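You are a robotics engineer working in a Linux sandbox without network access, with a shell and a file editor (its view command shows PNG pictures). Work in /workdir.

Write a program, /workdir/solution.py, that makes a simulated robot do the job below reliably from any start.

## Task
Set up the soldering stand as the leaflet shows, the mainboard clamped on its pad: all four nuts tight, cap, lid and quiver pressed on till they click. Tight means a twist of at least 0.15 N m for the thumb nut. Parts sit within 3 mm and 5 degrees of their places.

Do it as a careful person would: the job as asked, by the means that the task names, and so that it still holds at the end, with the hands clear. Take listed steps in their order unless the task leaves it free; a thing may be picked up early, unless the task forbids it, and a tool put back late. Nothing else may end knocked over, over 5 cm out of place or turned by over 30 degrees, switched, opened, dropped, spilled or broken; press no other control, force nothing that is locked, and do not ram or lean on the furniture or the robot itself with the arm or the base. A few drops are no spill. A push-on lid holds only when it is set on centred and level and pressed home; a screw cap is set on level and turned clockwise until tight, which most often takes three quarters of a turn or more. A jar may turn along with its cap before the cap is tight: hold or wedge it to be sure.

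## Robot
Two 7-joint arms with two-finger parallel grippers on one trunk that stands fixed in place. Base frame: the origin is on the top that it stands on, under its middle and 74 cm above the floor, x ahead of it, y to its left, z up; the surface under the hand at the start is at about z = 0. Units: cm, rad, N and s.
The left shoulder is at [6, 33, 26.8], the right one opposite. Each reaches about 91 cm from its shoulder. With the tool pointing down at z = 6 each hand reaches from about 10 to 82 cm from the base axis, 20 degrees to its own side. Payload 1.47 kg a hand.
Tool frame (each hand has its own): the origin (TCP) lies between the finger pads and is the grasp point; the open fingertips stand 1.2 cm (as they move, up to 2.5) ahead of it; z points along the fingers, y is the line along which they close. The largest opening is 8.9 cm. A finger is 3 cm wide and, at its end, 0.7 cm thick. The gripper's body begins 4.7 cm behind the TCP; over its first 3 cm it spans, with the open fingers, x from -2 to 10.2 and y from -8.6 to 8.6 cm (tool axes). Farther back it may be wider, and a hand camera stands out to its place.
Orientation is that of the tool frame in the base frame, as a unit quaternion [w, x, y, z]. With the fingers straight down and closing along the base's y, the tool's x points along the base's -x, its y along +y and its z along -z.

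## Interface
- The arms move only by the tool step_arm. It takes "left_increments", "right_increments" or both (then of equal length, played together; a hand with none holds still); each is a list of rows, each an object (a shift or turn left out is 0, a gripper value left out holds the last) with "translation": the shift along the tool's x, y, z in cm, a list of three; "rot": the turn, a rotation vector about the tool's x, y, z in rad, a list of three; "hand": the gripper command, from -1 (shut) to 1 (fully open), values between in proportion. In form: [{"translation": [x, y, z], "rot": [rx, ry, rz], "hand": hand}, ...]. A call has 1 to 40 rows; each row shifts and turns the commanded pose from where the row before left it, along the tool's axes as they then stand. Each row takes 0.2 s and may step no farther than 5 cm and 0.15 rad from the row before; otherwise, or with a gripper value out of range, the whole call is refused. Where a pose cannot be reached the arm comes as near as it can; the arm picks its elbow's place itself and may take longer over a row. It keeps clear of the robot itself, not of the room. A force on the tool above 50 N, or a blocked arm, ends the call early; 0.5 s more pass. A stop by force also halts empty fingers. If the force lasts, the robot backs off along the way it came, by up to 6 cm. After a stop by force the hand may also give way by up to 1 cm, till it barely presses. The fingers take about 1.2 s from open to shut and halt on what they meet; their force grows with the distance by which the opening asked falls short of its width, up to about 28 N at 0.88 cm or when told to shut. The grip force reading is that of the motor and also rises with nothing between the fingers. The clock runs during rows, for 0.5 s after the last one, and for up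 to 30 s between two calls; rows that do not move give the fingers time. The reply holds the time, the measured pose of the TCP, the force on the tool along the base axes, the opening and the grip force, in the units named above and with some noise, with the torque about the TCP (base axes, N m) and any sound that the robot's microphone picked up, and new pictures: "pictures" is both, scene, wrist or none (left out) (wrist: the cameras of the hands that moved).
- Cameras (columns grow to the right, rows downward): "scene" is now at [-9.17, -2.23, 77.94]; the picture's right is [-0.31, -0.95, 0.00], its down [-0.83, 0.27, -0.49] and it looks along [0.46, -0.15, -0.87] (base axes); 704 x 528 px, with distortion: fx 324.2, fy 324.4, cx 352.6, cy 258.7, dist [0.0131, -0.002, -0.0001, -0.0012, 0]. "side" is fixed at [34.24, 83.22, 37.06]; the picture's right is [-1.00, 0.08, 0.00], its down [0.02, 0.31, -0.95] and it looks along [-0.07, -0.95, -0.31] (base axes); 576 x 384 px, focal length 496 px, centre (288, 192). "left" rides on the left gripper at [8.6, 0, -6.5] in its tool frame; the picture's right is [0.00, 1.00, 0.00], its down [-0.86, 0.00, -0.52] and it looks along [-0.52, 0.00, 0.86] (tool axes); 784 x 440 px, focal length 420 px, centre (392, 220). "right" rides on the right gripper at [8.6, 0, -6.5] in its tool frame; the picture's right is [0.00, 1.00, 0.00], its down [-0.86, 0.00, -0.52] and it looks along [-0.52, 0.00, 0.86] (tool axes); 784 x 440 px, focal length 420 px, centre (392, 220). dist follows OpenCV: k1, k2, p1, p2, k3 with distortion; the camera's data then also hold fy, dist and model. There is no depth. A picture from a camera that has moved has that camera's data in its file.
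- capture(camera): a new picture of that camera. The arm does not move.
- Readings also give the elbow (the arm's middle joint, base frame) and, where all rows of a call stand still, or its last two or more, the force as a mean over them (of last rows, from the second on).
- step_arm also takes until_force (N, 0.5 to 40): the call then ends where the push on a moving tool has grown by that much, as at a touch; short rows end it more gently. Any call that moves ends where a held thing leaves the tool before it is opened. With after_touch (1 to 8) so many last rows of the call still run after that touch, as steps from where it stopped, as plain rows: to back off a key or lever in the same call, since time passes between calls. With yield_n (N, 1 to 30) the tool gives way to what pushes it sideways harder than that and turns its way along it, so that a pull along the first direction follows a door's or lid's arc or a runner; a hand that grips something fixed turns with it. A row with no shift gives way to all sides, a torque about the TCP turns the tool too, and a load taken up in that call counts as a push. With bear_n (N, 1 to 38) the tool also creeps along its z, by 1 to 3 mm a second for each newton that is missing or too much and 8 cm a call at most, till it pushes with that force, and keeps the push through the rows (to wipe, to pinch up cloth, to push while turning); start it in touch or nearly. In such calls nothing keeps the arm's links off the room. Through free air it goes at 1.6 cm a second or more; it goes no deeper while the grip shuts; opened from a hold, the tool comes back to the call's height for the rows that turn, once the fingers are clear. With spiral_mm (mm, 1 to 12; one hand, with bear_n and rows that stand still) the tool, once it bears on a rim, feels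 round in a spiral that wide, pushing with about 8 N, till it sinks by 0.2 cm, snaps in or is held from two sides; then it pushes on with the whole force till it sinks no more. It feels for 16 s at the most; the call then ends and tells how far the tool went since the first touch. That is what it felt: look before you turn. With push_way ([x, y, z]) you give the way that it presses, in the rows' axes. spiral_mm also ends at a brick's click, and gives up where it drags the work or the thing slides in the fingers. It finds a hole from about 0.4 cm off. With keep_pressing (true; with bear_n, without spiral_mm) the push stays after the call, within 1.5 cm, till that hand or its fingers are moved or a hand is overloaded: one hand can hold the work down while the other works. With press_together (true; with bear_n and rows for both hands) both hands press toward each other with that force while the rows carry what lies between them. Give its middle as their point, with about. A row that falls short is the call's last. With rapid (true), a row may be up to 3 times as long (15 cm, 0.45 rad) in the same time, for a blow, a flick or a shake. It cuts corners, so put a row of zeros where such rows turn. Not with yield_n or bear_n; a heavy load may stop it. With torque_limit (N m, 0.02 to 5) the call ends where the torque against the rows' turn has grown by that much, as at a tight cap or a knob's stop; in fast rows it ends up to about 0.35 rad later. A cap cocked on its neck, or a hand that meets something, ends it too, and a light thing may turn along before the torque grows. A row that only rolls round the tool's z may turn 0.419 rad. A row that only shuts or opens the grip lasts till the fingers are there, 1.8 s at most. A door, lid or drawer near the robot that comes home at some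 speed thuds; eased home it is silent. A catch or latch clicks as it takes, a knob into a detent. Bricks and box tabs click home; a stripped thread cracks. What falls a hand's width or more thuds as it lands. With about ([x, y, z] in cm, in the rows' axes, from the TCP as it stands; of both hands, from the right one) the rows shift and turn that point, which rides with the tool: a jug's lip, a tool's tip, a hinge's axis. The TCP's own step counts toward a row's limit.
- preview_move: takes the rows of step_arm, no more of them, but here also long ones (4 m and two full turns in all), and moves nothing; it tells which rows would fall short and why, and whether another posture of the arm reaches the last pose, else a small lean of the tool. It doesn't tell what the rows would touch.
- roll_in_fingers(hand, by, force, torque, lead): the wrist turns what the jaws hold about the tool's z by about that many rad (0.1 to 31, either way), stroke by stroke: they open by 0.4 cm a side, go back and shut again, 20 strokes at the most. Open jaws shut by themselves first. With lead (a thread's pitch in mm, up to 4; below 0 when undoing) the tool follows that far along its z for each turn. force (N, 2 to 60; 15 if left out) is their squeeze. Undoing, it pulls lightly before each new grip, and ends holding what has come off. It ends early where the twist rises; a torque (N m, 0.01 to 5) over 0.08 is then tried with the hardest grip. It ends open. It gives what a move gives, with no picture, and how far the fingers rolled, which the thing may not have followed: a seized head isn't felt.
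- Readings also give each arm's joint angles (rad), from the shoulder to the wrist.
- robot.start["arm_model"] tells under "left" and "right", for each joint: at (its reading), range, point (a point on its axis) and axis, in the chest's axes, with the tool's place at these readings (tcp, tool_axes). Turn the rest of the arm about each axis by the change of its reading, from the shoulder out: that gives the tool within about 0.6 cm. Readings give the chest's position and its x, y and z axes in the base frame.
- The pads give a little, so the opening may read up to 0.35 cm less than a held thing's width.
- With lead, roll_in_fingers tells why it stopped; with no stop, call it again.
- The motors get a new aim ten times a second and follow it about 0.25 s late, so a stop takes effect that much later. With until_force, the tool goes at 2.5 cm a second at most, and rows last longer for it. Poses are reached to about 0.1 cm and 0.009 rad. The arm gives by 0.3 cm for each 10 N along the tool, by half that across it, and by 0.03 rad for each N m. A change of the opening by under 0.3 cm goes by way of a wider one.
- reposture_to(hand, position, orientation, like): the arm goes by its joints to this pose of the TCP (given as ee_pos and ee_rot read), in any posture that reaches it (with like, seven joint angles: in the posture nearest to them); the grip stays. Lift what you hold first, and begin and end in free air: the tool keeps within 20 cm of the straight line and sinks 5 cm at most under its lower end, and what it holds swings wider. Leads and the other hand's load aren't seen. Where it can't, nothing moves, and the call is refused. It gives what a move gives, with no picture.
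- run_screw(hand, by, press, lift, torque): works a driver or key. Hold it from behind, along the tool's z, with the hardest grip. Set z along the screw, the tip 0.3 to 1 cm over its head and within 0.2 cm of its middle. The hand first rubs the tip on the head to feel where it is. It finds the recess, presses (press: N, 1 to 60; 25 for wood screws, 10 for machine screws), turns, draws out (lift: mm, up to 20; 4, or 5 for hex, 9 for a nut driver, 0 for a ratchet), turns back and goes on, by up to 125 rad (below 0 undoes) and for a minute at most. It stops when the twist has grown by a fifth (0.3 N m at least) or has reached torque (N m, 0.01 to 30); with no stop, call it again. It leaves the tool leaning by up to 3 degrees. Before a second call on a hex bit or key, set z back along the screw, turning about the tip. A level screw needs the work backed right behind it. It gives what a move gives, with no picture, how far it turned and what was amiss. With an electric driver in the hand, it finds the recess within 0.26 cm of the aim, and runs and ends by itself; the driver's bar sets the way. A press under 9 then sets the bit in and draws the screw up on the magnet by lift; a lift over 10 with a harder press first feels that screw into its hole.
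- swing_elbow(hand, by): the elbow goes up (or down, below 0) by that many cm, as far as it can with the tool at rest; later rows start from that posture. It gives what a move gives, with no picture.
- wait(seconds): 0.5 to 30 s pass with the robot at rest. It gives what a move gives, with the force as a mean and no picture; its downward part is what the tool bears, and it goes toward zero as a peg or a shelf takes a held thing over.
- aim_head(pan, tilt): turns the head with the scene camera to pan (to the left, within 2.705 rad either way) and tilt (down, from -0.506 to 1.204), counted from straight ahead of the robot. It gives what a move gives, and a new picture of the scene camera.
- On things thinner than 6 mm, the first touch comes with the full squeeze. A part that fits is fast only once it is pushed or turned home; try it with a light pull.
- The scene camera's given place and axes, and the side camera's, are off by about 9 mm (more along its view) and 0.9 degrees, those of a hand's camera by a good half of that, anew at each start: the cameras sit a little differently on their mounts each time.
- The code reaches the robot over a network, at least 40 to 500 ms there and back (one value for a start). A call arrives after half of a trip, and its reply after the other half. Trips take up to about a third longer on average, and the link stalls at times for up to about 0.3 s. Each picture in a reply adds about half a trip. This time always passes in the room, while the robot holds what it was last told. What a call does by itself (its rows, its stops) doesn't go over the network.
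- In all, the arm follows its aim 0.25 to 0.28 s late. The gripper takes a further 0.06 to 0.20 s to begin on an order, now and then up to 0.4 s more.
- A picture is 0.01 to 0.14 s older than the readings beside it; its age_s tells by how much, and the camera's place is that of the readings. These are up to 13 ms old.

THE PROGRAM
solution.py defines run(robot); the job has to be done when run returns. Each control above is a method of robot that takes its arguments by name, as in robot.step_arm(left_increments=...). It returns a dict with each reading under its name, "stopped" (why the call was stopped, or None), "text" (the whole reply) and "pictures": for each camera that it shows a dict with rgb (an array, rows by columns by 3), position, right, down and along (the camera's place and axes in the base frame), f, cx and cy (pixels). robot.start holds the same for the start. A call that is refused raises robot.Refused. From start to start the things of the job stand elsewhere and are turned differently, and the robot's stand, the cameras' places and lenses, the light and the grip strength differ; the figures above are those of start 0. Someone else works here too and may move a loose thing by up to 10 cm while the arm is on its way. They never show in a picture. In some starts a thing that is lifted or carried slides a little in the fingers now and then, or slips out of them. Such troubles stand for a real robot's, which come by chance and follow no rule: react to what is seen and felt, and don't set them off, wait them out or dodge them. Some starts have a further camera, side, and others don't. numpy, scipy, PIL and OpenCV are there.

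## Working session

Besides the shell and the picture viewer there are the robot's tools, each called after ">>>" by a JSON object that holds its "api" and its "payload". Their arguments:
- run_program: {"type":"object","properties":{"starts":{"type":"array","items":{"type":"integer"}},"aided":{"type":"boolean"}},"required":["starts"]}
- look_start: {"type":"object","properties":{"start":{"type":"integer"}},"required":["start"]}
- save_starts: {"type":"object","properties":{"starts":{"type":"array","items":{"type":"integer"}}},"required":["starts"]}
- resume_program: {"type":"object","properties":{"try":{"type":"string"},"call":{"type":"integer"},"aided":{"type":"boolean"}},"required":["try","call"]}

Start 0 reads:
t: 0.0
left_ee_pos: [46.26, 0.54, 25.59]
left_ee_rot: [0.0, 0.0, 1.0, 0.0]
left_wrist_force: [0.2, 0.2, 0.5]
left_wrist_torque: [0.02, -0.03, -0.05]
left_width: 8.88
left_gripper_force: 0.0
left_joint angles: [0.384, 0.148, 0.316, 1.789, -0.049, 1.211, -2.428]
left_elbow: [14.08, 28.01, 55.06]
right_ee_pos: [43.77, -43.83, 29.71]
right_ee_rot: [0.0, 0.0, 1.0, 0.0]
right_wrist_force: [0.0, -0.2, 0.6]
right_wrist_torque: [0.01, -0.01, 0.0]
right_width: 8.89
right_gripper_force: 0.1
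right_joint angles: [-1.215, -0.436, 0.778, 2.129, 0.311, 1.342, 2.585]
right_elbow: [6.32, -23.09, 54.86]
chest position: [0.0, -0.0, 26.8]
chest axes: [[1.0, -0.0002, 0.0], [0.0002, 1.0, 0.0], [0.0, 0.0, 1.0]]
head pan, tilt: [-0.316, 1.063]
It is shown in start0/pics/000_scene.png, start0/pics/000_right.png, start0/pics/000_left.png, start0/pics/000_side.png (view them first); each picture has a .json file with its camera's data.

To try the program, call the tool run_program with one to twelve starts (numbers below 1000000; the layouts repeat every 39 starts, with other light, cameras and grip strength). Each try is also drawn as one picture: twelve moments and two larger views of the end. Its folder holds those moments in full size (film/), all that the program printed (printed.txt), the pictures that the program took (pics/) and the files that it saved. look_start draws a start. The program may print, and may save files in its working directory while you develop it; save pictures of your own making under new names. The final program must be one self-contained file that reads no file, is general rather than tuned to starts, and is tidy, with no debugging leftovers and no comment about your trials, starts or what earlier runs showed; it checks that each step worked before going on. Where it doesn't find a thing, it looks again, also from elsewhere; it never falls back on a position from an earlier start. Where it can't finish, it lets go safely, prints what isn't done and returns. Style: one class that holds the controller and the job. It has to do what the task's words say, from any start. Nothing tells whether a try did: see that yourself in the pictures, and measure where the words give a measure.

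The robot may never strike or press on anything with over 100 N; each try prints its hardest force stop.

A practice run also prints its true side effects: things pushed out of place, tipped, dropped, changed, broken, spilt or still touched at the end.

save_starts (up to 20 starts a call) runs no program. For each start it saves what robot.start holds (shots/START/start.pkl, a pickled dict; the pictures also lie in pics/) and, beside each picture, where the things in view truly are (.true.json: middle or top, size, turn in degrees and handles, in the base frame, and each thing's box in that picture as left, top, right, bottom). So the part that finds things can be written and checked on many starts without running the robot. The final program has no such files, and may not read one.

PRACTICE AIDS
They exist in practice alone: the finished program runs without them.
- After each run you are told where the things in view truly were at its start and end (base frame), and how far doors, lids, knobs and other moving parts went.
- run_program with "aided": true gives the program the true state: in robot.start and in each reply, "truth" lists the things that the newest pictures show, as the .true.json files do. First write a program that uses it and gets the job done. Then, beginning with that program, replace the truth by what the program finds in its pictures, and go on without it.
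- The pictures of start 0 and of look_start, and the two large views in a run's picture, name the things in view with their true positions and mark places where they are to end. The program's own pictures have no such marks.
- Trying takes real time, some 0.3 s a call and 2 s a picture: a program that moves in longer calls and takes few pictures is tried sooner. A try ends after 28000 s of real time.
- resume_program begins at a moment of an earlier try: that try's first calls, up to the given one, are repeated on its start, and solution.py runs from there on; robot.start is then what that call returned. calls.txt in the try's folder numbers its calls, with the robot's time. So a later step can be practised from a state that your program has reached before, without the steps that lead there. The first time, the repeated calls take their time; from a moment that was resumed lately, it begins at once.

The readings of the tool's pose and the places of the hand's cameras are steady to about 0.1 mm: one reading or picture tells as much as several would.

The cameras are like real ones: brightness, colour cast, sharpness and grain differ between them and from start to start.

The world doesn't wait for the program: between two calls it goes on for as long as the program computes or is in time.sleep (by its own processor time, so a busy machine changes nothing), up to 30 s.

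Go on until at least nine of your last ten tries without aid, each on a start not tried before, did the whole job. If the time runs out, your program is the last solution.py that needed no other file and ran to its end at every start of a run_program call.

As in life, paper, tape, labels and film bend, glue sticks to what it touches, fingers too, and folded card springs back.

```bash
cd /workdir; ls -laR . | head -50; cat start0/pics/*.json; nproc; free -g; python3 -c "import cv2, scipy, numpy; print(cv2.__version__, scipy.__version__, numpy.__version__)"; python3 --version; pip list 2>/dev/null
```

```text
.:
total 16
drwxr-xr-x  4 agent agent 4096 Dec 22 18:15 .
drwxr-xr-x 22 root  root  4096 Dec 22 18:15 ..
drwxr-xr-x  2 agent agent 4096 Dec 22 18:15 pics
drwxr-xr-x  3 agent agent 4096 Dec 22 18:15 start0

./pics:
total 8
drwxr-xr-x 2 agent agent 4096 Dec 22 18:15 .
drwxr-xr-x 4 agent agent 4096 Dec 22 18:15 ..

./start0:
total 12
drwxr-xr-x 3 agent agent 4096 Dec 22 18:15 .
drwxr-xr-x 4 agent agent 4096 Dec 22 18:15 ..
drwxr-xr-x 2 agent agent 4096 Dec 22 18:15 pics

./start0/pics:
total 1528
drwxr-xr-x 2 agent agent   4096 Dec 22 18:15 .
drwxr-xr-x 3 agent agent   4096 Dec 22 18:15 ..
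-rw-r--r-- 1 agent agent    191 Jan  1  1970 000_left.json
-rw-r--r-- 1 agent agent 366078 Jan  1  1970 000_left.png
-rw-r--r-- 1 agent agent    193 Jan  1  1970 000_right.json
-rw-r--r-- 1 agent agent 395229 Jan  1  1970 000_right.png
-rw-r--r-- 1 agent agent    275 Jan  1  1970 000_scene.json
-rw-r--r-- 1 agent agent 471759 Jan  1  1970 000_scene.png
-rw-r--r-- 1 agent agent    193 Jan  1  1970 000_side.json
-rw-r--r-- 1 agent agent 298242 Jan  1  1970 000_side.png
{"position": [37.75, 0.56, 32.11], "right": [0.0003, 1.0, 0.0005], "down": [0.8565, -0.0005, 0.5162], "along": [0.5162, 0.0003, -0.8565], "f": 420.2, "cx": 392.0, "cy": 220.0, "age_s": 0.022}{"position": [35.19, -43.81, 36.24], "right": [0.0001, 1.0, 0.0006], "down": [0.8562, -0.0003, 0.5167], "along": [0.5167, 0.0004, -0.8562], "f": 420.2, "cx": 392.0, "cy": 220.0, "age_s": 0.036}{"position": [-9.17, -2.23, 77.94], "right": [-0.3106, -0.9505, 0.0], "down": [-0.8305, 0.2714, -0.4864], "along": [0.4624, -0.1511, -0.8737], "f": 324.2, "cx": 352.6, "cy": 258.7, "fy": 324.4, "dist": [0.0131, -0.002, -0.0001, -0.0012, 0], "model": "radial", "age_s": 0.043}{"position": [34.24, 83.22, 37.06], "right": [-0.9971, 0.0755, 0.0], "down": [0.0236, 0.3115, -0.95], "along": [-0.0718, -0.9472, -0.3124], "f": 496.3, "cx": 288.0, "cy": 192.0, "age_s": 0.083}2
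               total        used        free      shared  buff/cache   available
Mem:               3           0           3           0           0           3
Swap:              0           0           0
4.12.0 1.16.1 2.3.5
Python 3.13.15
```

View /workdir/start0/pics/000_scene.png

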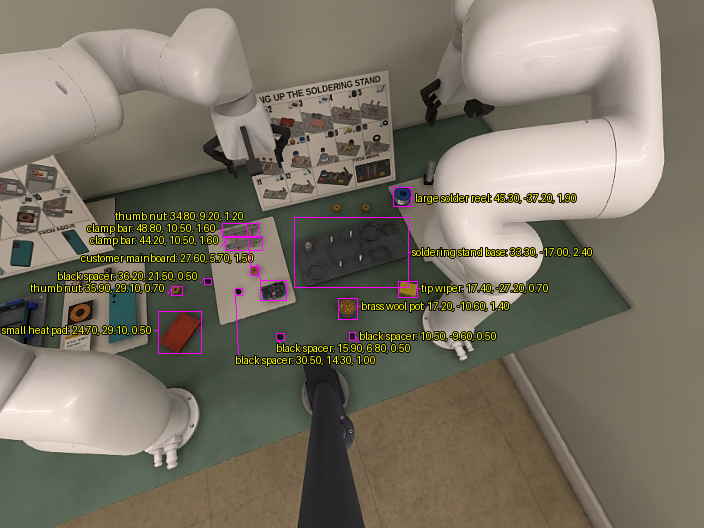

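View /workdir/start0/pics/000_right.png

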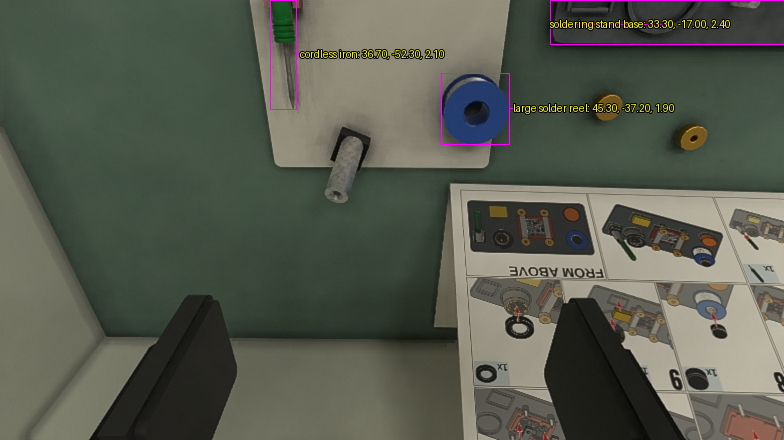

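View /workdir/start0/pics/000_left.png

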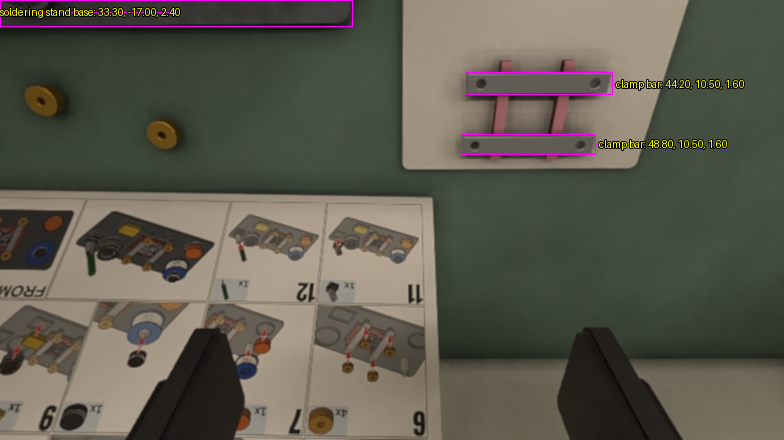

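View /workdir/start0/pics/000_side.png

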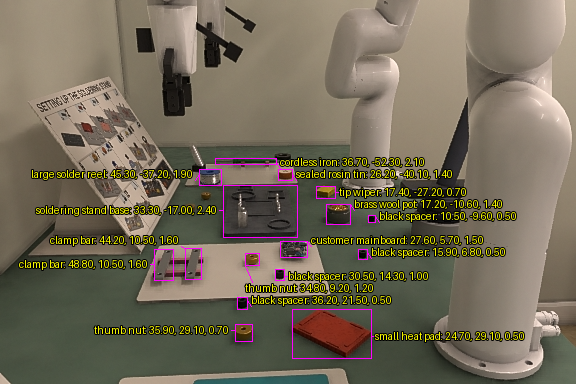

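>>> {"api": "save_starts", "payload": {"starts": [0,1,2,3,4,5,6,7,8,9,10,11,12,13,14,15,16,17,18,19]}}

```text
shots/0: start.pkl, pics/000_scene.true.json, pics/000_right.true.json, pics/000_left.true.json, pics/000_side.true.json
shots/1: start.pkl, pics/000_scene.true.json, pics/000_right.true.json, pics/000_left.true.json, pics/000_side.true.json
shots/2: start.pkl, pics/000_scene.true.json, pics/000_right.true.json, pics/000_left.true.json, pics/000_side.true.json
shots/3: start.pkl, pics/000_scene.true.json, pics/000_right.true.json, pics/000_left.true.json, pics/000_side.true.json
shots/4: start.pkl, pics/000_scene.true.json, pics/000_right.true.json, pics/000_left.true.json, pics/000_side.true.json
shots/5: start.pkl, pics/000_scene.true.json, pics/000_right.true.json, pics/000_left.true.json, pics/000_side.true.json
shots/6: start.pkl, pics/000_scene.true.json, pics/000_right.true.json, pics/000_left.true.json, pics/000_side.true.json
shots/7: start.pkl, pics/000_scene.true.json, pics/000_right.true.json, pics/000_left.true.json, pics/000_side.true.json
shots/8: start.pkl, pics/000_scene.true.json, pics/000_right.true.json, pics/000_left.true.json, pics/000_side.true.json
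shots/9: start.pkl, pics/000_scene.true.json, pics/000_right.true.json, pics/000_left.true.json, pics/000_side.true.json
shots/10: start.pkl, pics/000_scene.true.json, pics/000_right.true.json, pics/000_left.true.json, pics/000_side.true.json
shots/11: start.pkl, pics/000_scene.true.json, pics/000_right.true.json, pics/000_left.true.json, pics/000_side.true.json
shots/12: start.pkl, pics/000_scene.true.json, pics/000_right.true.json, pics/000_left.true.json, pics/000_side.true.json
shots/13: start.pkl, pics/000_scene.true.json, pics/000_right.true.json, pics/000_left.true.json, pics/000_side.true.json
shots/14: start.pkl, pics/000_scene.true.json, pics/000_right.true.json, pics/000_left.true.json, pics/000_side.true.json
shots/15: start.pkl, pics/000_scene.true.json, pics/000_right.true.json, pics/000_left.true.json, pics/000_side.true.json
shots/16: start.pkl, pics/000_scene.true.json, pics/000_right.true.json, pics/000_left.true.json, pics/000_side.true.json
shots/17: start.pkl, pics/000_scene.true.json, pics/000_right.true.json, pics/000_left.true.json, pics/000_side.true.json
shots/18: start.pkl, pics/000_scene.true.json, pics/000_right.true.json, pics/000_left.true.json, pics/000_side.true.json
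shots/19: start.pkl, pics/000_scene.true.json, pics/000_right.true.json, pics/000_left.true.json, pics/000_side.true.json
```

>>> {"api": "look_start", "payload": {"start": 1}}

```text
t: 0.0
left_ee_pos: [37.29, 11.95, 31.2]
left_ee_rot: [0.0, 0.0, 1.0, 0.0]
left_wrist_force: [-0.3, 0.2, 0.6]
left_wrist_torque: [-0.01, 0.02, 0.03]
left_width: 8.87
left_gripper_force: 0.0
left_joint angles: [1.065, -0.38, -0.394, 2.145, -0.147, 1.353, -2.414]
left_elbow: [4.72, 39.48, 55.94]
right_ee_pos: [39.4, -24.3, 30.25]
right_ee_rot: [0.001, 0.001, 1.0, 0.0]
right_wrist_force: [-0.1, -0.3, 0.0]
right_wrist_torque: [-0.03, 0.01, 0.02]
right_width: 8.86
right_gripper_force: 0.1
right_joint angles: [1.311, -0.714, -0.773, 2.236, -0.478, 1.473, -2.414]
right_elbow: [5.28, -49.99, 51.31]
chest position: [-0.0, 0.0, 26.82]
chest axes: [[1.0, -0.0002, 0.0], [0.0002, 1.0, 0.0], [0.0, 0.0, 1.0]]
head pan, tilt: [0.077, 1.114]
pictures: runs/002_start1/pics/000_scene.png, runs/002_start1/pics/000_right.png, runs/002_start1/pics/000_left.png, runs/002_start1/pics/000_side.png
```

```bash
cd /workdir; for f in shots/0/pics/*.true.json; do echo $f; cat $f; echo; done; python3 -c "
import pickle
d=pickle.load(open('shots/0/start.pkl','rb'))
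for k,v in d.items():
    if k=='pictures':
        for c,p in v.items(): print(c,{a:(b if a!='rgb' else b.shape) for a,b in p.items()})
    else: print(k,repr(v))
"
```

```text
shots/0/pics/000_left.true.json
{"time_s": 0.0, "things": [{"name": "soldering stand base", "centre": [33.3, -17.0, 2.4], "size": [29.0, 14.0, 4.8], "yaw": -90.0, "tilt": 0, "foot_top_z": [0.0, 4.8], "box": [0, 0, 352, 26]}, {"name": "small heat pad", "centre": [24.7, 29.1, 0.5], "size": [8.4, 5.8, 1.0], "yaw": 136.0, "tilt": 0, "foot_top_z": [0.0, 1.0]}, {"name": "customer mainboard", "centre": [27.6, 5.7, 1.5], "size": [6.3, 4.5, 0.4], "yaw": -90.0, "tilt": 0, "foot_top_z": [1.3, 1.7]}, {"name": "black spacer", "centre": [10.5, -9.6, 0.5], "size": [1.4, 1.4, 1.1], "yaw": -41.0, "tilt": 0, "foot_top_z": [0.0, 1.1]}, {"name": "black spacer", "centre": [15.9, 6.8, 0.5], "size": [1.4, 1.4, 1.1], "yaw": 5.0, "tilt": 0, "foot_top_z": [0.0, 1.1]}, {"name": "black spacer", "centre": [36.2, 21.5, 0.5], "size": [1.4, 1.4, 1.1], "yaw": 85.0, "tilt": 0, "foot_top_z": [0.0, 1.1]}, {"name": "black spacer", "centre": [30.5, 14.3, 1.0], "size": [1.4, 1.4, 1.1], "yaw": -20.0, "tilt": 0, "foot_top_z": [0.5, 1.6]}, {"name": "clamp bar", "centre": [44.2, 10.5, 1.6], "size": [1.4, 10.0, 0.5], "yaw": 0.0, "tilt": 0, "foot_top_z": [1.3, 1.8], "box": [465, 72, 612, 94]}, {"name": "clamp bar", "centre": [48.8, 10.5, 1.6], "size": [1.4, 10.0, 0.5], "yaw": 0.0, "tilt": 0, "foot_top_z": [1.3, 1.8], "box": [461, 134, 595, 154]}, {"name": "large solder reel", "centre": [45.3, -37.2, 1.9], "size": [5.2, 4.9, 2.8], "yaw": -95.0, "tilt": 0, "foot_top_z": [0.5, 3.3]}, {"name": "sealed rosin tin", "centre": [26.2, -40.1, 1.4], "size": [3.8, 3.8, 1.7], "yaw": 110.0, "tilt": 0, "foot_top_z": [0.5, 2.2]}, {"name": "brass wool pot",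 "centre": [17.2, -10.6, 1.4], "size": [4.8, 4.8, 2.8], "yaw": -174.0, "tilt": 0, "foot_top_z": [0.0, 2.8]}, {"name": "tip wiper", "centre": [17.4, -27.2, 0.7], "size": [4.4, 3.2, 1.4], "yaw": -122.0, "tilt": 0, "foot_top_z": [0.0, 1.4]}, {"name": "cordless iron", "centre": [36.7, -52.3, 2.1], "size": [1.6, 1.6, 17.2], "yaw": -90.0, "tilt": 90, "foot_top_z": [1.2, 2.9]}, {"name": "thumb nut", "centre": [35.9, 29.1, 0.7], "size": [2.2, 2.2, 1.3], "yaw": 8.0, "tilt": 0, "foot_top_z": [0.0, 1.3]}, {"name": "thumb nut", "centre": [34.8, 9.2, 1.2], "size": [2.2, 2.2, 1.3], "yaw": 146.0, "tilt": 0, "foot_top_z": [0.5, 1.8]}]}
shots/0/pics/000_right.true.json
{"time_s": 0.0, "things": [{"name": "soldering stand base", "centre": [33.3, -17.0, 2.4], "size": [29.0, 14.0, 4.8], "yaw": -90.0, "tilt": 0, "foot_top_z": [0.0, 4.8], "box": [550, 0, 784, 44]}, {"name": "small heat pad", "centre": [24.7, 29.1, 0.5], "size": [8.4, 5.8, 1.0], "yaw": 136.0, "tilt": 0, "foot_top_z": [0.0, 1.0]}, {"name": "customer mainboard", "centre": [27.6, 5.7, 1.5], "size": [6.3, 4.5, 0.4], "yaw": -90.0, "tilt": 0, "foot_top_z": [1.3, 1.7]}, {"name": "black spacer", "centre": [10.5, -9.6, 0.5], "size": [1.4, 1.4, 1.1], "yaw": -41.0, "tilt": 0, "foot_top_z": [0.0, 1.1]}, {"name": "black spacer", "centre": [15.9, 6.8, 0.5], "size": [1.4, 1.4, 1.1], "yaw": 5.0, "tilt": 0, "foot_top_z": [0.0, 1.1]}, {"name": "black spacer", "centre": [36.2, 21.5, 0.5], "size": [1.4, 1.4, 1.1], "yaw": 85.0, "tilt": 0, "foot_top_z": [0.0, 1.1]}, {"name": "black spacer", "centre": [30.5, 14.3, 1.0], "size": [1.4, 1.4, 1.1], "yaw": -20.0, "tilt": 0, "foot_top_z": [0.5, 1.6]}, {"name": "clamp bar", "centre": [44.2, 10.5, 1.6], "size": [1.4, 10.0, 0.5], "yaw": 0.0, "tilt": 0, "foot_top_z": [1.3, 1.8]}, {"name": "clamp bar", "centre":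 [48.8, 10.5, 1.6], "size": [1.4, 10.0, 0.5], "yaw": 0.0, "tilt": 0, "foot_top_z": [1.3, 1.8]}, {"name": "large solder reel", "centre": [45.3, -37.2, 1.9], "size": [5.2, 4.9, 2.8], "yaw": -95.0, "tilt": 0, "foot_top_z": [0.5, 3.3], "box": [441, 73, 509, 144]}, {"name": "sealed rosin tin", "centre": [26.2, -40.1, 1.4], "size": [3.8, 3.8, 1.7], "yaw": 110.0, "tilt": 0, "foot_top_z": [0.5, 2.2]}, {"name": "brass wool pot", "centre": [17.2, -10.6, 1.4], "size": [4.8, 4.8, 2.8], "yaw": -174.0, "tilt": 0, "foot_top_z": [0.0, 2.8]}, {"name": "tip wiper", "centre": [17.4, -27.2, 0.7], "size": [4.4, 3.2, 1.4], "yaw": -122.0, "tilt": 0, "foot_top_z": [0.0, 1.4]}, {"name": "cordless iron", "centre": [36.7, -52.3, 2.1], "size": [1.6, 1.6, 17.2], "yaw": -90.0, "tilt": 90, "foot_top_z": [1.2, 2.9], "box": [270, 0, 296, 109]}, {"name": "thumb nut", "centre": [35.9, 29.1, 0.7], "size": [2.2, 2.2, 1.3], "yaw": 8.0, "tilt": 0, "foot_top_z": [0.0, 1.3]}, {"name": "thumb nut", "centre": [34.8, 9.2, 1.2], "size": [2.2, 2.2, 1.3], "yaw": 146.0, "tilt": 0, "foot_top_z": [0.5, 1.8]}]}
shots/0/pics/000_scene.true.json
{"time_s": 0.0, "things": [{"name": "soldering stand base", "centre": [33.3, -17.0, 2.4], "size": [29.0, 14.0, 4.8], "yaw": -90.0, "tilt": 0, "foot_top_z": [0.0, 4.8], "box": [294, 217, 408, 287]}, {"name": "small heat pad", "centre": [24.7, 29.1, 0.5], "size": [8.4, 5.8, 1.0], "yaw": 136.0, "tilt": 0, "foot_top_z": [0.0, 1.0], "box": [158, 311, 201, 353]}, {"name": "customer mainboard", "centre": [27.6, 5.7, 1.5], "size": [6.3, 4.5, 0.4], "yaw": -90.0, "tilt": 0, "foot_top_z": [1.3, 1.7], "box": [260, 280, 286, 300]}, {"name": "black spacer", "centre": [10.5, -9.6, 0.5], "size": [1.4, 1.4, 1.1], "yaw": -41.0, "tilt": 0, "foot_top_z": [0.0, 1.1], "box": [349, 332, 355, 340]}, {"name":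 "black spacer", "centre": [15.9, 6.8, 0.5], "size": [1.4, 1.4, 1.1], "yaw": 5.0, "tilt": 0, "foot_top_z": [0.0, 1.1], "box": [276, 333, 284, 340]}, {"name": "black spacer", "centre": [36.2, 21.5, 0.5], "size": [1.4, 1.4, 1.1], "yaw": 85.0, "tilt": 0, "foot_top_z": [0.0, 1.1], "box": [204, 278, 211, 284]}, {"name": "black spacer", "centre": [30.5, 14.3, 1.0], "size": [1.4, 1.4, 1.1], "yaw": -20.0, "tilt": 0, "foot_top_z": [0.5, 1.6], "box": [235, 288, 242, 295]}, {"name": "clamp bar", "centre": [44.2, 10.5, 1.6], "size": [1.4, 10.0, 0.5], "yaw": 0.0, "tilt": 0, "foot_top_z": [1.3, 1.8], "box": [225, 236, 262, 250]}, {"name": "clamp bar", "centre": [48.8, 10.5, 1.6], "size": [1.4, 10.0, 0.5], "yaw": 0.0, "tilt": 0, "foot_top_z": [1.3, 1.8], "box": [222, 223, 259, 237]}, {"name": "large solder reel", "centre": [45.3, -37.2, 1.9], "size": [5.2, 4.9, 2.8], "yaw": -95.0, "tilt": 0, "foot_top_z": [0.5, 3.3], "box": [393, 187, 411, 206]}, {"name": "sealed rosin tin", "centre": [26.2, -40.1, 1.4], "size": [3.8, 3.8, 1.7], "yaw": 110.0, "tilt": 0, "foot_top_z": [0.5, 2.2]}, {"name": "brass wool pot", "centre": [17.2, -10.6, 1.4], "size": [4.8, 4.8, 2.8], "yaw": -174.0, "tilt": 0, "foot_top_z": [0.0, 2.8], "box": [338, 298, 357, 319]}, {"name": "tip wiper", "centre": [17.4, -27.2, 0.7], "size": [4.4, 3.2, 1.4], "yaw": -122.0, "tilt": 0, "foot_top_z": [0.0, 1.4], "box": [398, 281, 417, 297]}, {"name": "cordless iron", "centre": [36.7, -52.3, 2.1], "size": [1.6, 1.6, 17.2], "yaw": -90.0, "tilt": 90, "foot_top_z": [1.2, 2.9]}, {"name": "thumb nut", "centre": [35.9, 29.1, 0.7], "size": [2.2, 2.2, 1.3], "yaw": 8.0, "tilt": 0, "foot_top_z": [0.0, 1.3], "box": [171, 286, 182, 295]}, {"name": "thumb nut", "centre": [34.8, 9.2, 1.2], "size": [2.2, 2.2, 1.3], "yaw": 146.0, "tilt": 0, "foot_top_z":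 [0.5, 1.8], "box": [250, 266, 259, 275]}]}
shots/0/pics/000_side.true.json
{"time_s": 0.0, "things": [{"name": "soldering stand base", "centre": [33.3, -17.0, 2.4], "size": [29.0, 14.0, 4.8], "yaw": -90.0, "tilt": 0, "foot_top_z": [0.0, 4.8], "box": [223, 185, 297, 237]}, {"name": "small heat pad", "centre": [24.7, 29.1, 0.5], "size": [8.4, 5.8, 1.0], "yaw": 136.0, "tilt": 0, "foot_top_z": [0.0, 1.0], "box": [292, 309, 371, 358]}, {"name": "customer mainboard", "centre": [27.6, 5.7, 1.5], "size": [6.3, 4.5, 0.4], "yaw": -90.0, "tilt": 0, "foot_top_z": [1.3, 1.7], "box": [280, 241, 307, 257]}, {"name": "black spacer", "centre": [10.5, -9.6, 0.5], "size": [1.4, 1.4, 1.1], "yaw": -41.0, "tilt": 0, "foot_top_z": [0.0, 1.1], "box": [368, 215, 375, 222]}, {"name": "black spacer", "centre": [15.9, 6.8, 0.5], "size": [1.4, 1.4, 1.1], "yaw": 5.0, "tilt": 0, "foot_top_z": [0.0, 1.1], "box": [358, 249, 367, 259]}, {"name": "black spacer", "centre": [36.2, 21.5, 0.5], "size": [1.4, 1.4, 1.1], "yaw": 85.0, "tilt": 0, "foot_top_z": [0.0, 1.1], "box": [237, 297, 247, 309]}, {"name": "black spacer", "centre": [30.5, 14.3, 1.0], "size": [1.4, 1.4, 1.1], "yaw": -20.0, "tilt": 0, "foot_top_z": [0.5, 1.6], "box": [275, 269, 284, 280]}, {"name": "clamp bar", "centre": [44.2, 10.5, 1.6], "size": [1.4, 10.0, 0.5], "yaw": 0.0, "tilt": 0, "foot_top_z": [1.3, 1.8], "box": [185, 248, 201, 279]}, {"name": "clamp bar", "centre": [48.8, 10.5, 1.6], "size": [1.4, 10.0, 0.5], "yaw": 0.0, "tilt": 0, "foot_top_z": [1.3, 1.8], "box": [154, 249, 173, 280]}, {"name": "large solder reel", "centre": [45.3, -37.2, 1.9], "size": [5.2, 4.9, 2.8], "yaw": -95.0, "tilt": 0, "foot_top_z": [0.5, 3.3], "box": [199, 169, 221, 185]}, {"name": "sealed rosin tin", "centre": [26.2, -40.1, 1.4], "size": [3.8, 3.8, 1.7], "yaw":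 110.0, "tilt": 0, "foot_top_z": [0.5, 2.2], "box": [278, 169, 292, 180]}, {"name": "brass wool pot", "centre": [17.2, -10.6, 1.4], "size": [4.8, 4.8, 2.8], "yaw": -174.0, "tilt": 0, "foot_top_z": [0.0, 2.8], "box": [326, 204, 350, 224]}, {"name": "tip wiper", "centre": [17.4, -27.2, 0.7], "size": [4.4, 3.2, 1.4], "yaw": -122.0, "tilt": 0, "foot_top_z": [0.0, 1.4], "box": [316, 186, 335, 198]}, {"name": "cordless iron", "centre": [36.7, -52.3, 2.1], "size": [1.6, 1.6, 17.2], "yaw": -90.0, "tilt": 90, "foot_top_z": [1.2, 2.9], "box": [215, 158, 276, 164]}, {"name": "thumb nut", "centre": [35.9, 29.1, 0.7], "size": [2.2, 2.2, 1.3], "yaw": 8.0, "tilt": 0, "foot_top_z": [0.0, 1.3], "box": [235, 324, 252, 341]}, {"name": "thumb nut", "centre": [34.8, 9.2, 1.2], "size": [2.2, 2.2, 1.3], "yaw": 146.0, "tilt": 0, "foot_top_z": [0.5, 1.8], "box": [245, 253, 259, 265]}]}
stopped None
text 't: 0.0\nleft_ee_pos: [46.26, 0.54, 25.59]\nleft_ee_rot: [0.0, 0.0, 1.0, 0.0]\nleft_wrist_force: [0.2, 0.2, 0.5]\nleft_wrist_torque: [0.02, -0.03, -0.05]\nleft_width: 8.88\nleft_gripper_force: 0.0\nleft_joint angles: [0.384, 0.148, 0.316, 1.789, -0.049, 1.211, -2.428]\nleft_elbow: [14.08, 28.01, 55.06]\nright_ee_pos: [43.77, -43.83, 29.71]\nright_ee_rot: [0.0, 0.0, 1.0, 0.0]\nright_wrist_force: [0.0, -0.2, 0.6]\nright_wrist_torque: [0.01, -0.01, 0.0]\nright_width: 8.89\nright_gripper_force: 0.1\nright_joint angles: [-1.215, -0.436, 0.778, 2.129, 0.311, 1.342, 2.585]\nright_elbow: [6.32, -23.09, 54.86]\nchest position: [0.0, -0.0, 26.8]\nchest axes: [[1.0, -0.0002, 0.0], [0.0002, 1.0, 0.0], [0.0, 0.0, 1.0]]\nhead pan, tilt: [-0.316, 1.063]'
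t 0.0
left_ee_pos [46.26, 0.54, 25.59]
left_ee_rot [0.0, 0.0, 1.0, 0.0]
left_wrist_force [0.2, 0.2, 0.5]
left_wrist_torque [0.02, -0.03, -0.05]
left_width 8.88
left_gripper_force 0.0
left_joint angles [0.384, 0.148, 0.316, 1.789, -0.049, 1.211, -2.428]
left_elbow [14.08, 28.01, 55.06]
right_ee_pos [43.77, -43.83, 29.71]
right_ee_rot [0.0, 0.0, 1.0, 0.0]
right_wrist_force [0.0, -0.2, 0.6]
right_wrist_torque [0.01, -0.01, 0.0]
right_width 8.89
right_gripper_force 0.1
right_joint angles [-1.215, -0.436, 0.778, 2.129, 0.311, 1.342, 2.585]
right_elbow [6.32, -23.09, 54.86]
chest position [0.0, -0.0, 26.8]
chest axes [[1.0, -0.0002, 0.0], [0.0002, 1.0, 0.0], [0.0, 0.0, 1.0]]
head pan, tilt [-0.316, 1.063]
scene {'position': array([-9.17, -2.23, 77.94]), 'right': array([-0.3106, -0.9505,  0.    ]), 'down': array([-0.8305,  0.2714, -0.4864]), 'along': array([ 0.4624, -0.1511, -0.8737]), 'f': 324.2, 'cx': 352.6, 'cy': 258.7, 'fy': 324.4, 'dist': array([ 0.0131, -0.002 , -0.0001, -0.0012,  0.    ]), 'model': 'radial', 'age_s': 0.043, 'rgb': (528, 704, 3)}
right {'position': array([ 35.19, -43.81,  36.24]), 'right': array([1.e-04, 1.e+00, 6.e-04]), 'down': array([ 8.562e-01, -3.000e-04,  5.167e-01]), 'along': array([ 5.167e-01,  4.000e-04, -8.562e-01]), 'f': 420.2, 'cx': 392.0, 'cy': 220.0, 'age_s': 0.036, 'rgb': (440, 784, 3)}
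left {'position': array([37.75,  0.56, 32.11]), 'right': array([3.e-04, 1.e+00, 5.e-04]), 'down': array([ 8.565e-01, -5.000e-04,  5.162e-01]), 'along': array([ 5.162e-01,  3.000e-04, -8.565e-01]), 'f': 420.2, 'cx': 392.0, 'cy': 220.0, 'age_s': 0.022, 'rgb': (440, 784, 3)}
side {'position': array([34.24, 83.22, 37.06]), 'right': array([-0.9971,  0.0755,  0.    ]), 'down': array([ 0.0236,  0.3115, -0.95  ]), 'along': array([-0.0718, -0.9472, -0.3124]), 'f': 496.3, 'cx': 288.0, 'cy': 192.0, 'age_s': 0.083, 'rgb': (384, 576, 3)}
arm_model {'left': {'at': [0.38432, 0.1487, 0.31556, 1.78861, -0.04904, 1.21196, -2.42793], 'range': [[-3.05433, 3.05433], [-2.02458, 2.05949], [-3.05433, 3.05433], [-0.05236, 3.15905], [-3.05433, 3.05433], [-1.65806, 3.10669], [-3.05433, 3.05433]], 'point': [[6.0, 33.0, 0.0], [6.0, 33.0, 0.0], [10.02, 31.37, 28.98], [13.99, 28.01, 28.24], [40.53, 5.52, 23.46], [40.53, 5.52, 23.46], [46.27, 0.55, 13.76]], 'axis': [[0.0, 0.0, -1.0], [0.3749, 0.9271, 0.0], [-0.1373, 0.0555, -0.989], [0.6409, 0.7662, -0.046], [-0.7077, 0.6131, 0.3512], [0.6548, 0.7558, 0.0], [0.0, 0.0, 1.0]], 'slides': [False, False, False, False, False, False, False], 'tcp': [46.27, 0.55, -1.22], 'tool_axes': [[-1.0, 0.0003, 0.0], [0.0003, 1.0, 0.0], [0.0, 0.0, -1.0]]}, 'right': {'at': [-1.21457, -0.43581, 0.77894, 2.12983, 0.31015, 1.34216, 2.58448], 'range': [[-3.05433, 3.05433], [-2.02458, 2.05949], [-3.05433, 3.05433], [-0.05236, 3.15905], [-3.05433, 3.05433], [-1.65806, 3.10669], [-3.05433, 3.05433]], 'point': [[6.0, -33.0, 0.0], [6.0, -33.0, 0.0], [1.69, -21.41, 26.56], [6.32, -23.29, 28.14], [37.31, -39.8, 27.59], [37.31, -39.8, 27.59], [43.77, -43.81, 17.89]], 'axis': [[0.0, 0.0, 1.0], [0.9372, 0.3488, 0.0], [-0.1473, 0.3957, 0.9065], [0.4448, 0.8451, -0.2966], [0.827, -0.5147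, -0.2261], [0.5285, 0.8489, 0.0007], [0.0009, 0.0003, -1.0]], 'slides': [False, False, False, False, False, False, False], 'tcp': [43.79, -43.81, 2.91], 'tool_axes': [[-1.0, -0.0002, -0.0009], [-0.0002, 1.0, 0.0003], [0.0009, 0.0003, -1.0]]}}
```

View /workdir/runs/002_start1/pics/000_scene.png

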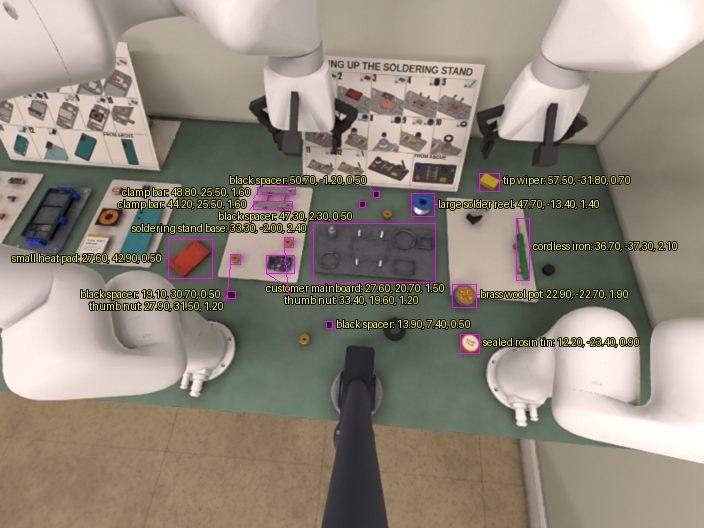

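>>> {"api": "save_starts", "payload": {"starts": [20,21,22,23,24,25,26,27,28,29,30,31,32,33,34,35,36,37,38,39]}}

```text
shots/20: start.pkl, pics/000_scene.true.json, pics/000_right.true.json, pics/000_left.true.json, pics/000_side.true.json
shots/21: start.pkl, pics/000_scene.true.json, pics/000_right.true.json, pics/000_left.true.json, pics/000_side.true.json
shots/22: start.pkl, pics/000_scene.true.json, pics/000_right.true.json, pics/000_left.true.json, pics/000_side.true.json
shots/23: start.pkl, pics/000_scene.true.json, pics/000_right.true.json, pics/000_left.true.json, pics/000_side.true.json
shots/24: start.pkl, pics/000_scene.true.json, pics/000_right.true.json, pics/000_left.true.json, pics/000_side.true.json
shots/25: start.pkl, pics/000_scene.true.json, pics/000_right.true.json, pics/000_left.true.json, pics/000_side.true.json
shots/26: start.pkl, pics/000_scene.true.json, pics/000_right.true.json, pics/000_left.true.json, pics/000_side.true.json
shots/27: start.pkl, pics/000_scene.true.json, pics/000_right.true.json, pics/000_left.true.json, pics/000_side.true.json
shots/28: start.pkl, pics/000_scene.true.json, pics/000_right.true.json, pics/000_left.true.json, pics/000_side.true.json
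shots/29: start.pkl, pics/000_scene.true.json, pics/000_right.true.json, pics/000_left.true.json, pics/000_side.true.json
shots/30: start.pkl, pics/000_scene.true.json, pics/000_right.true.json, pics/000_left.true.json, pics/000_side.true.json
shots/31: start.pkl, pics/000_scene.true.json, pics/000_right.true.json, pics/000_left.true.json, pics/000_side.true.json
shots/32: start.pkl, pics/000_scene.true.json, pics/000_right.true.json, pics/000_left.true.json, pics/000_side.true.json
shots/33: start.pkl, pics/000_scene.true.json, pics/000_right.true.json, pics/000_left.true.json, pics/000_side.true.json
shots/34: start.pkl, pics/000_scene.true.json, pics/000_right.true.json, pics/000_left.true.json, pics/000_side.true.json
shots/35: start.pkl, pics/000_scene.true.json, pics/000_right.true.json, pics/000_left.true.json, pics/000_side.true.json
shots/36: start.pkl, pics/000_scene.true.json, pics/000_right.true.json, pics/000_left.true.json, pics/000_side.true.json
shots/37: start.pkl, pics/000_scene.true.json, pics/000_right.true.json, pics/000_left.true.json, pics/000_side.true.json
shots/38: start.pkl, pics/000_scene.true.json, pics/000_right.true.json, pics/000_left.true.json, pics/000_side.true.json
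shots/39: start.pkl, pics/000_scene.true.json, pics/000_right.true.json, pics/000_left.true.json, pics/000_side.true.json
```

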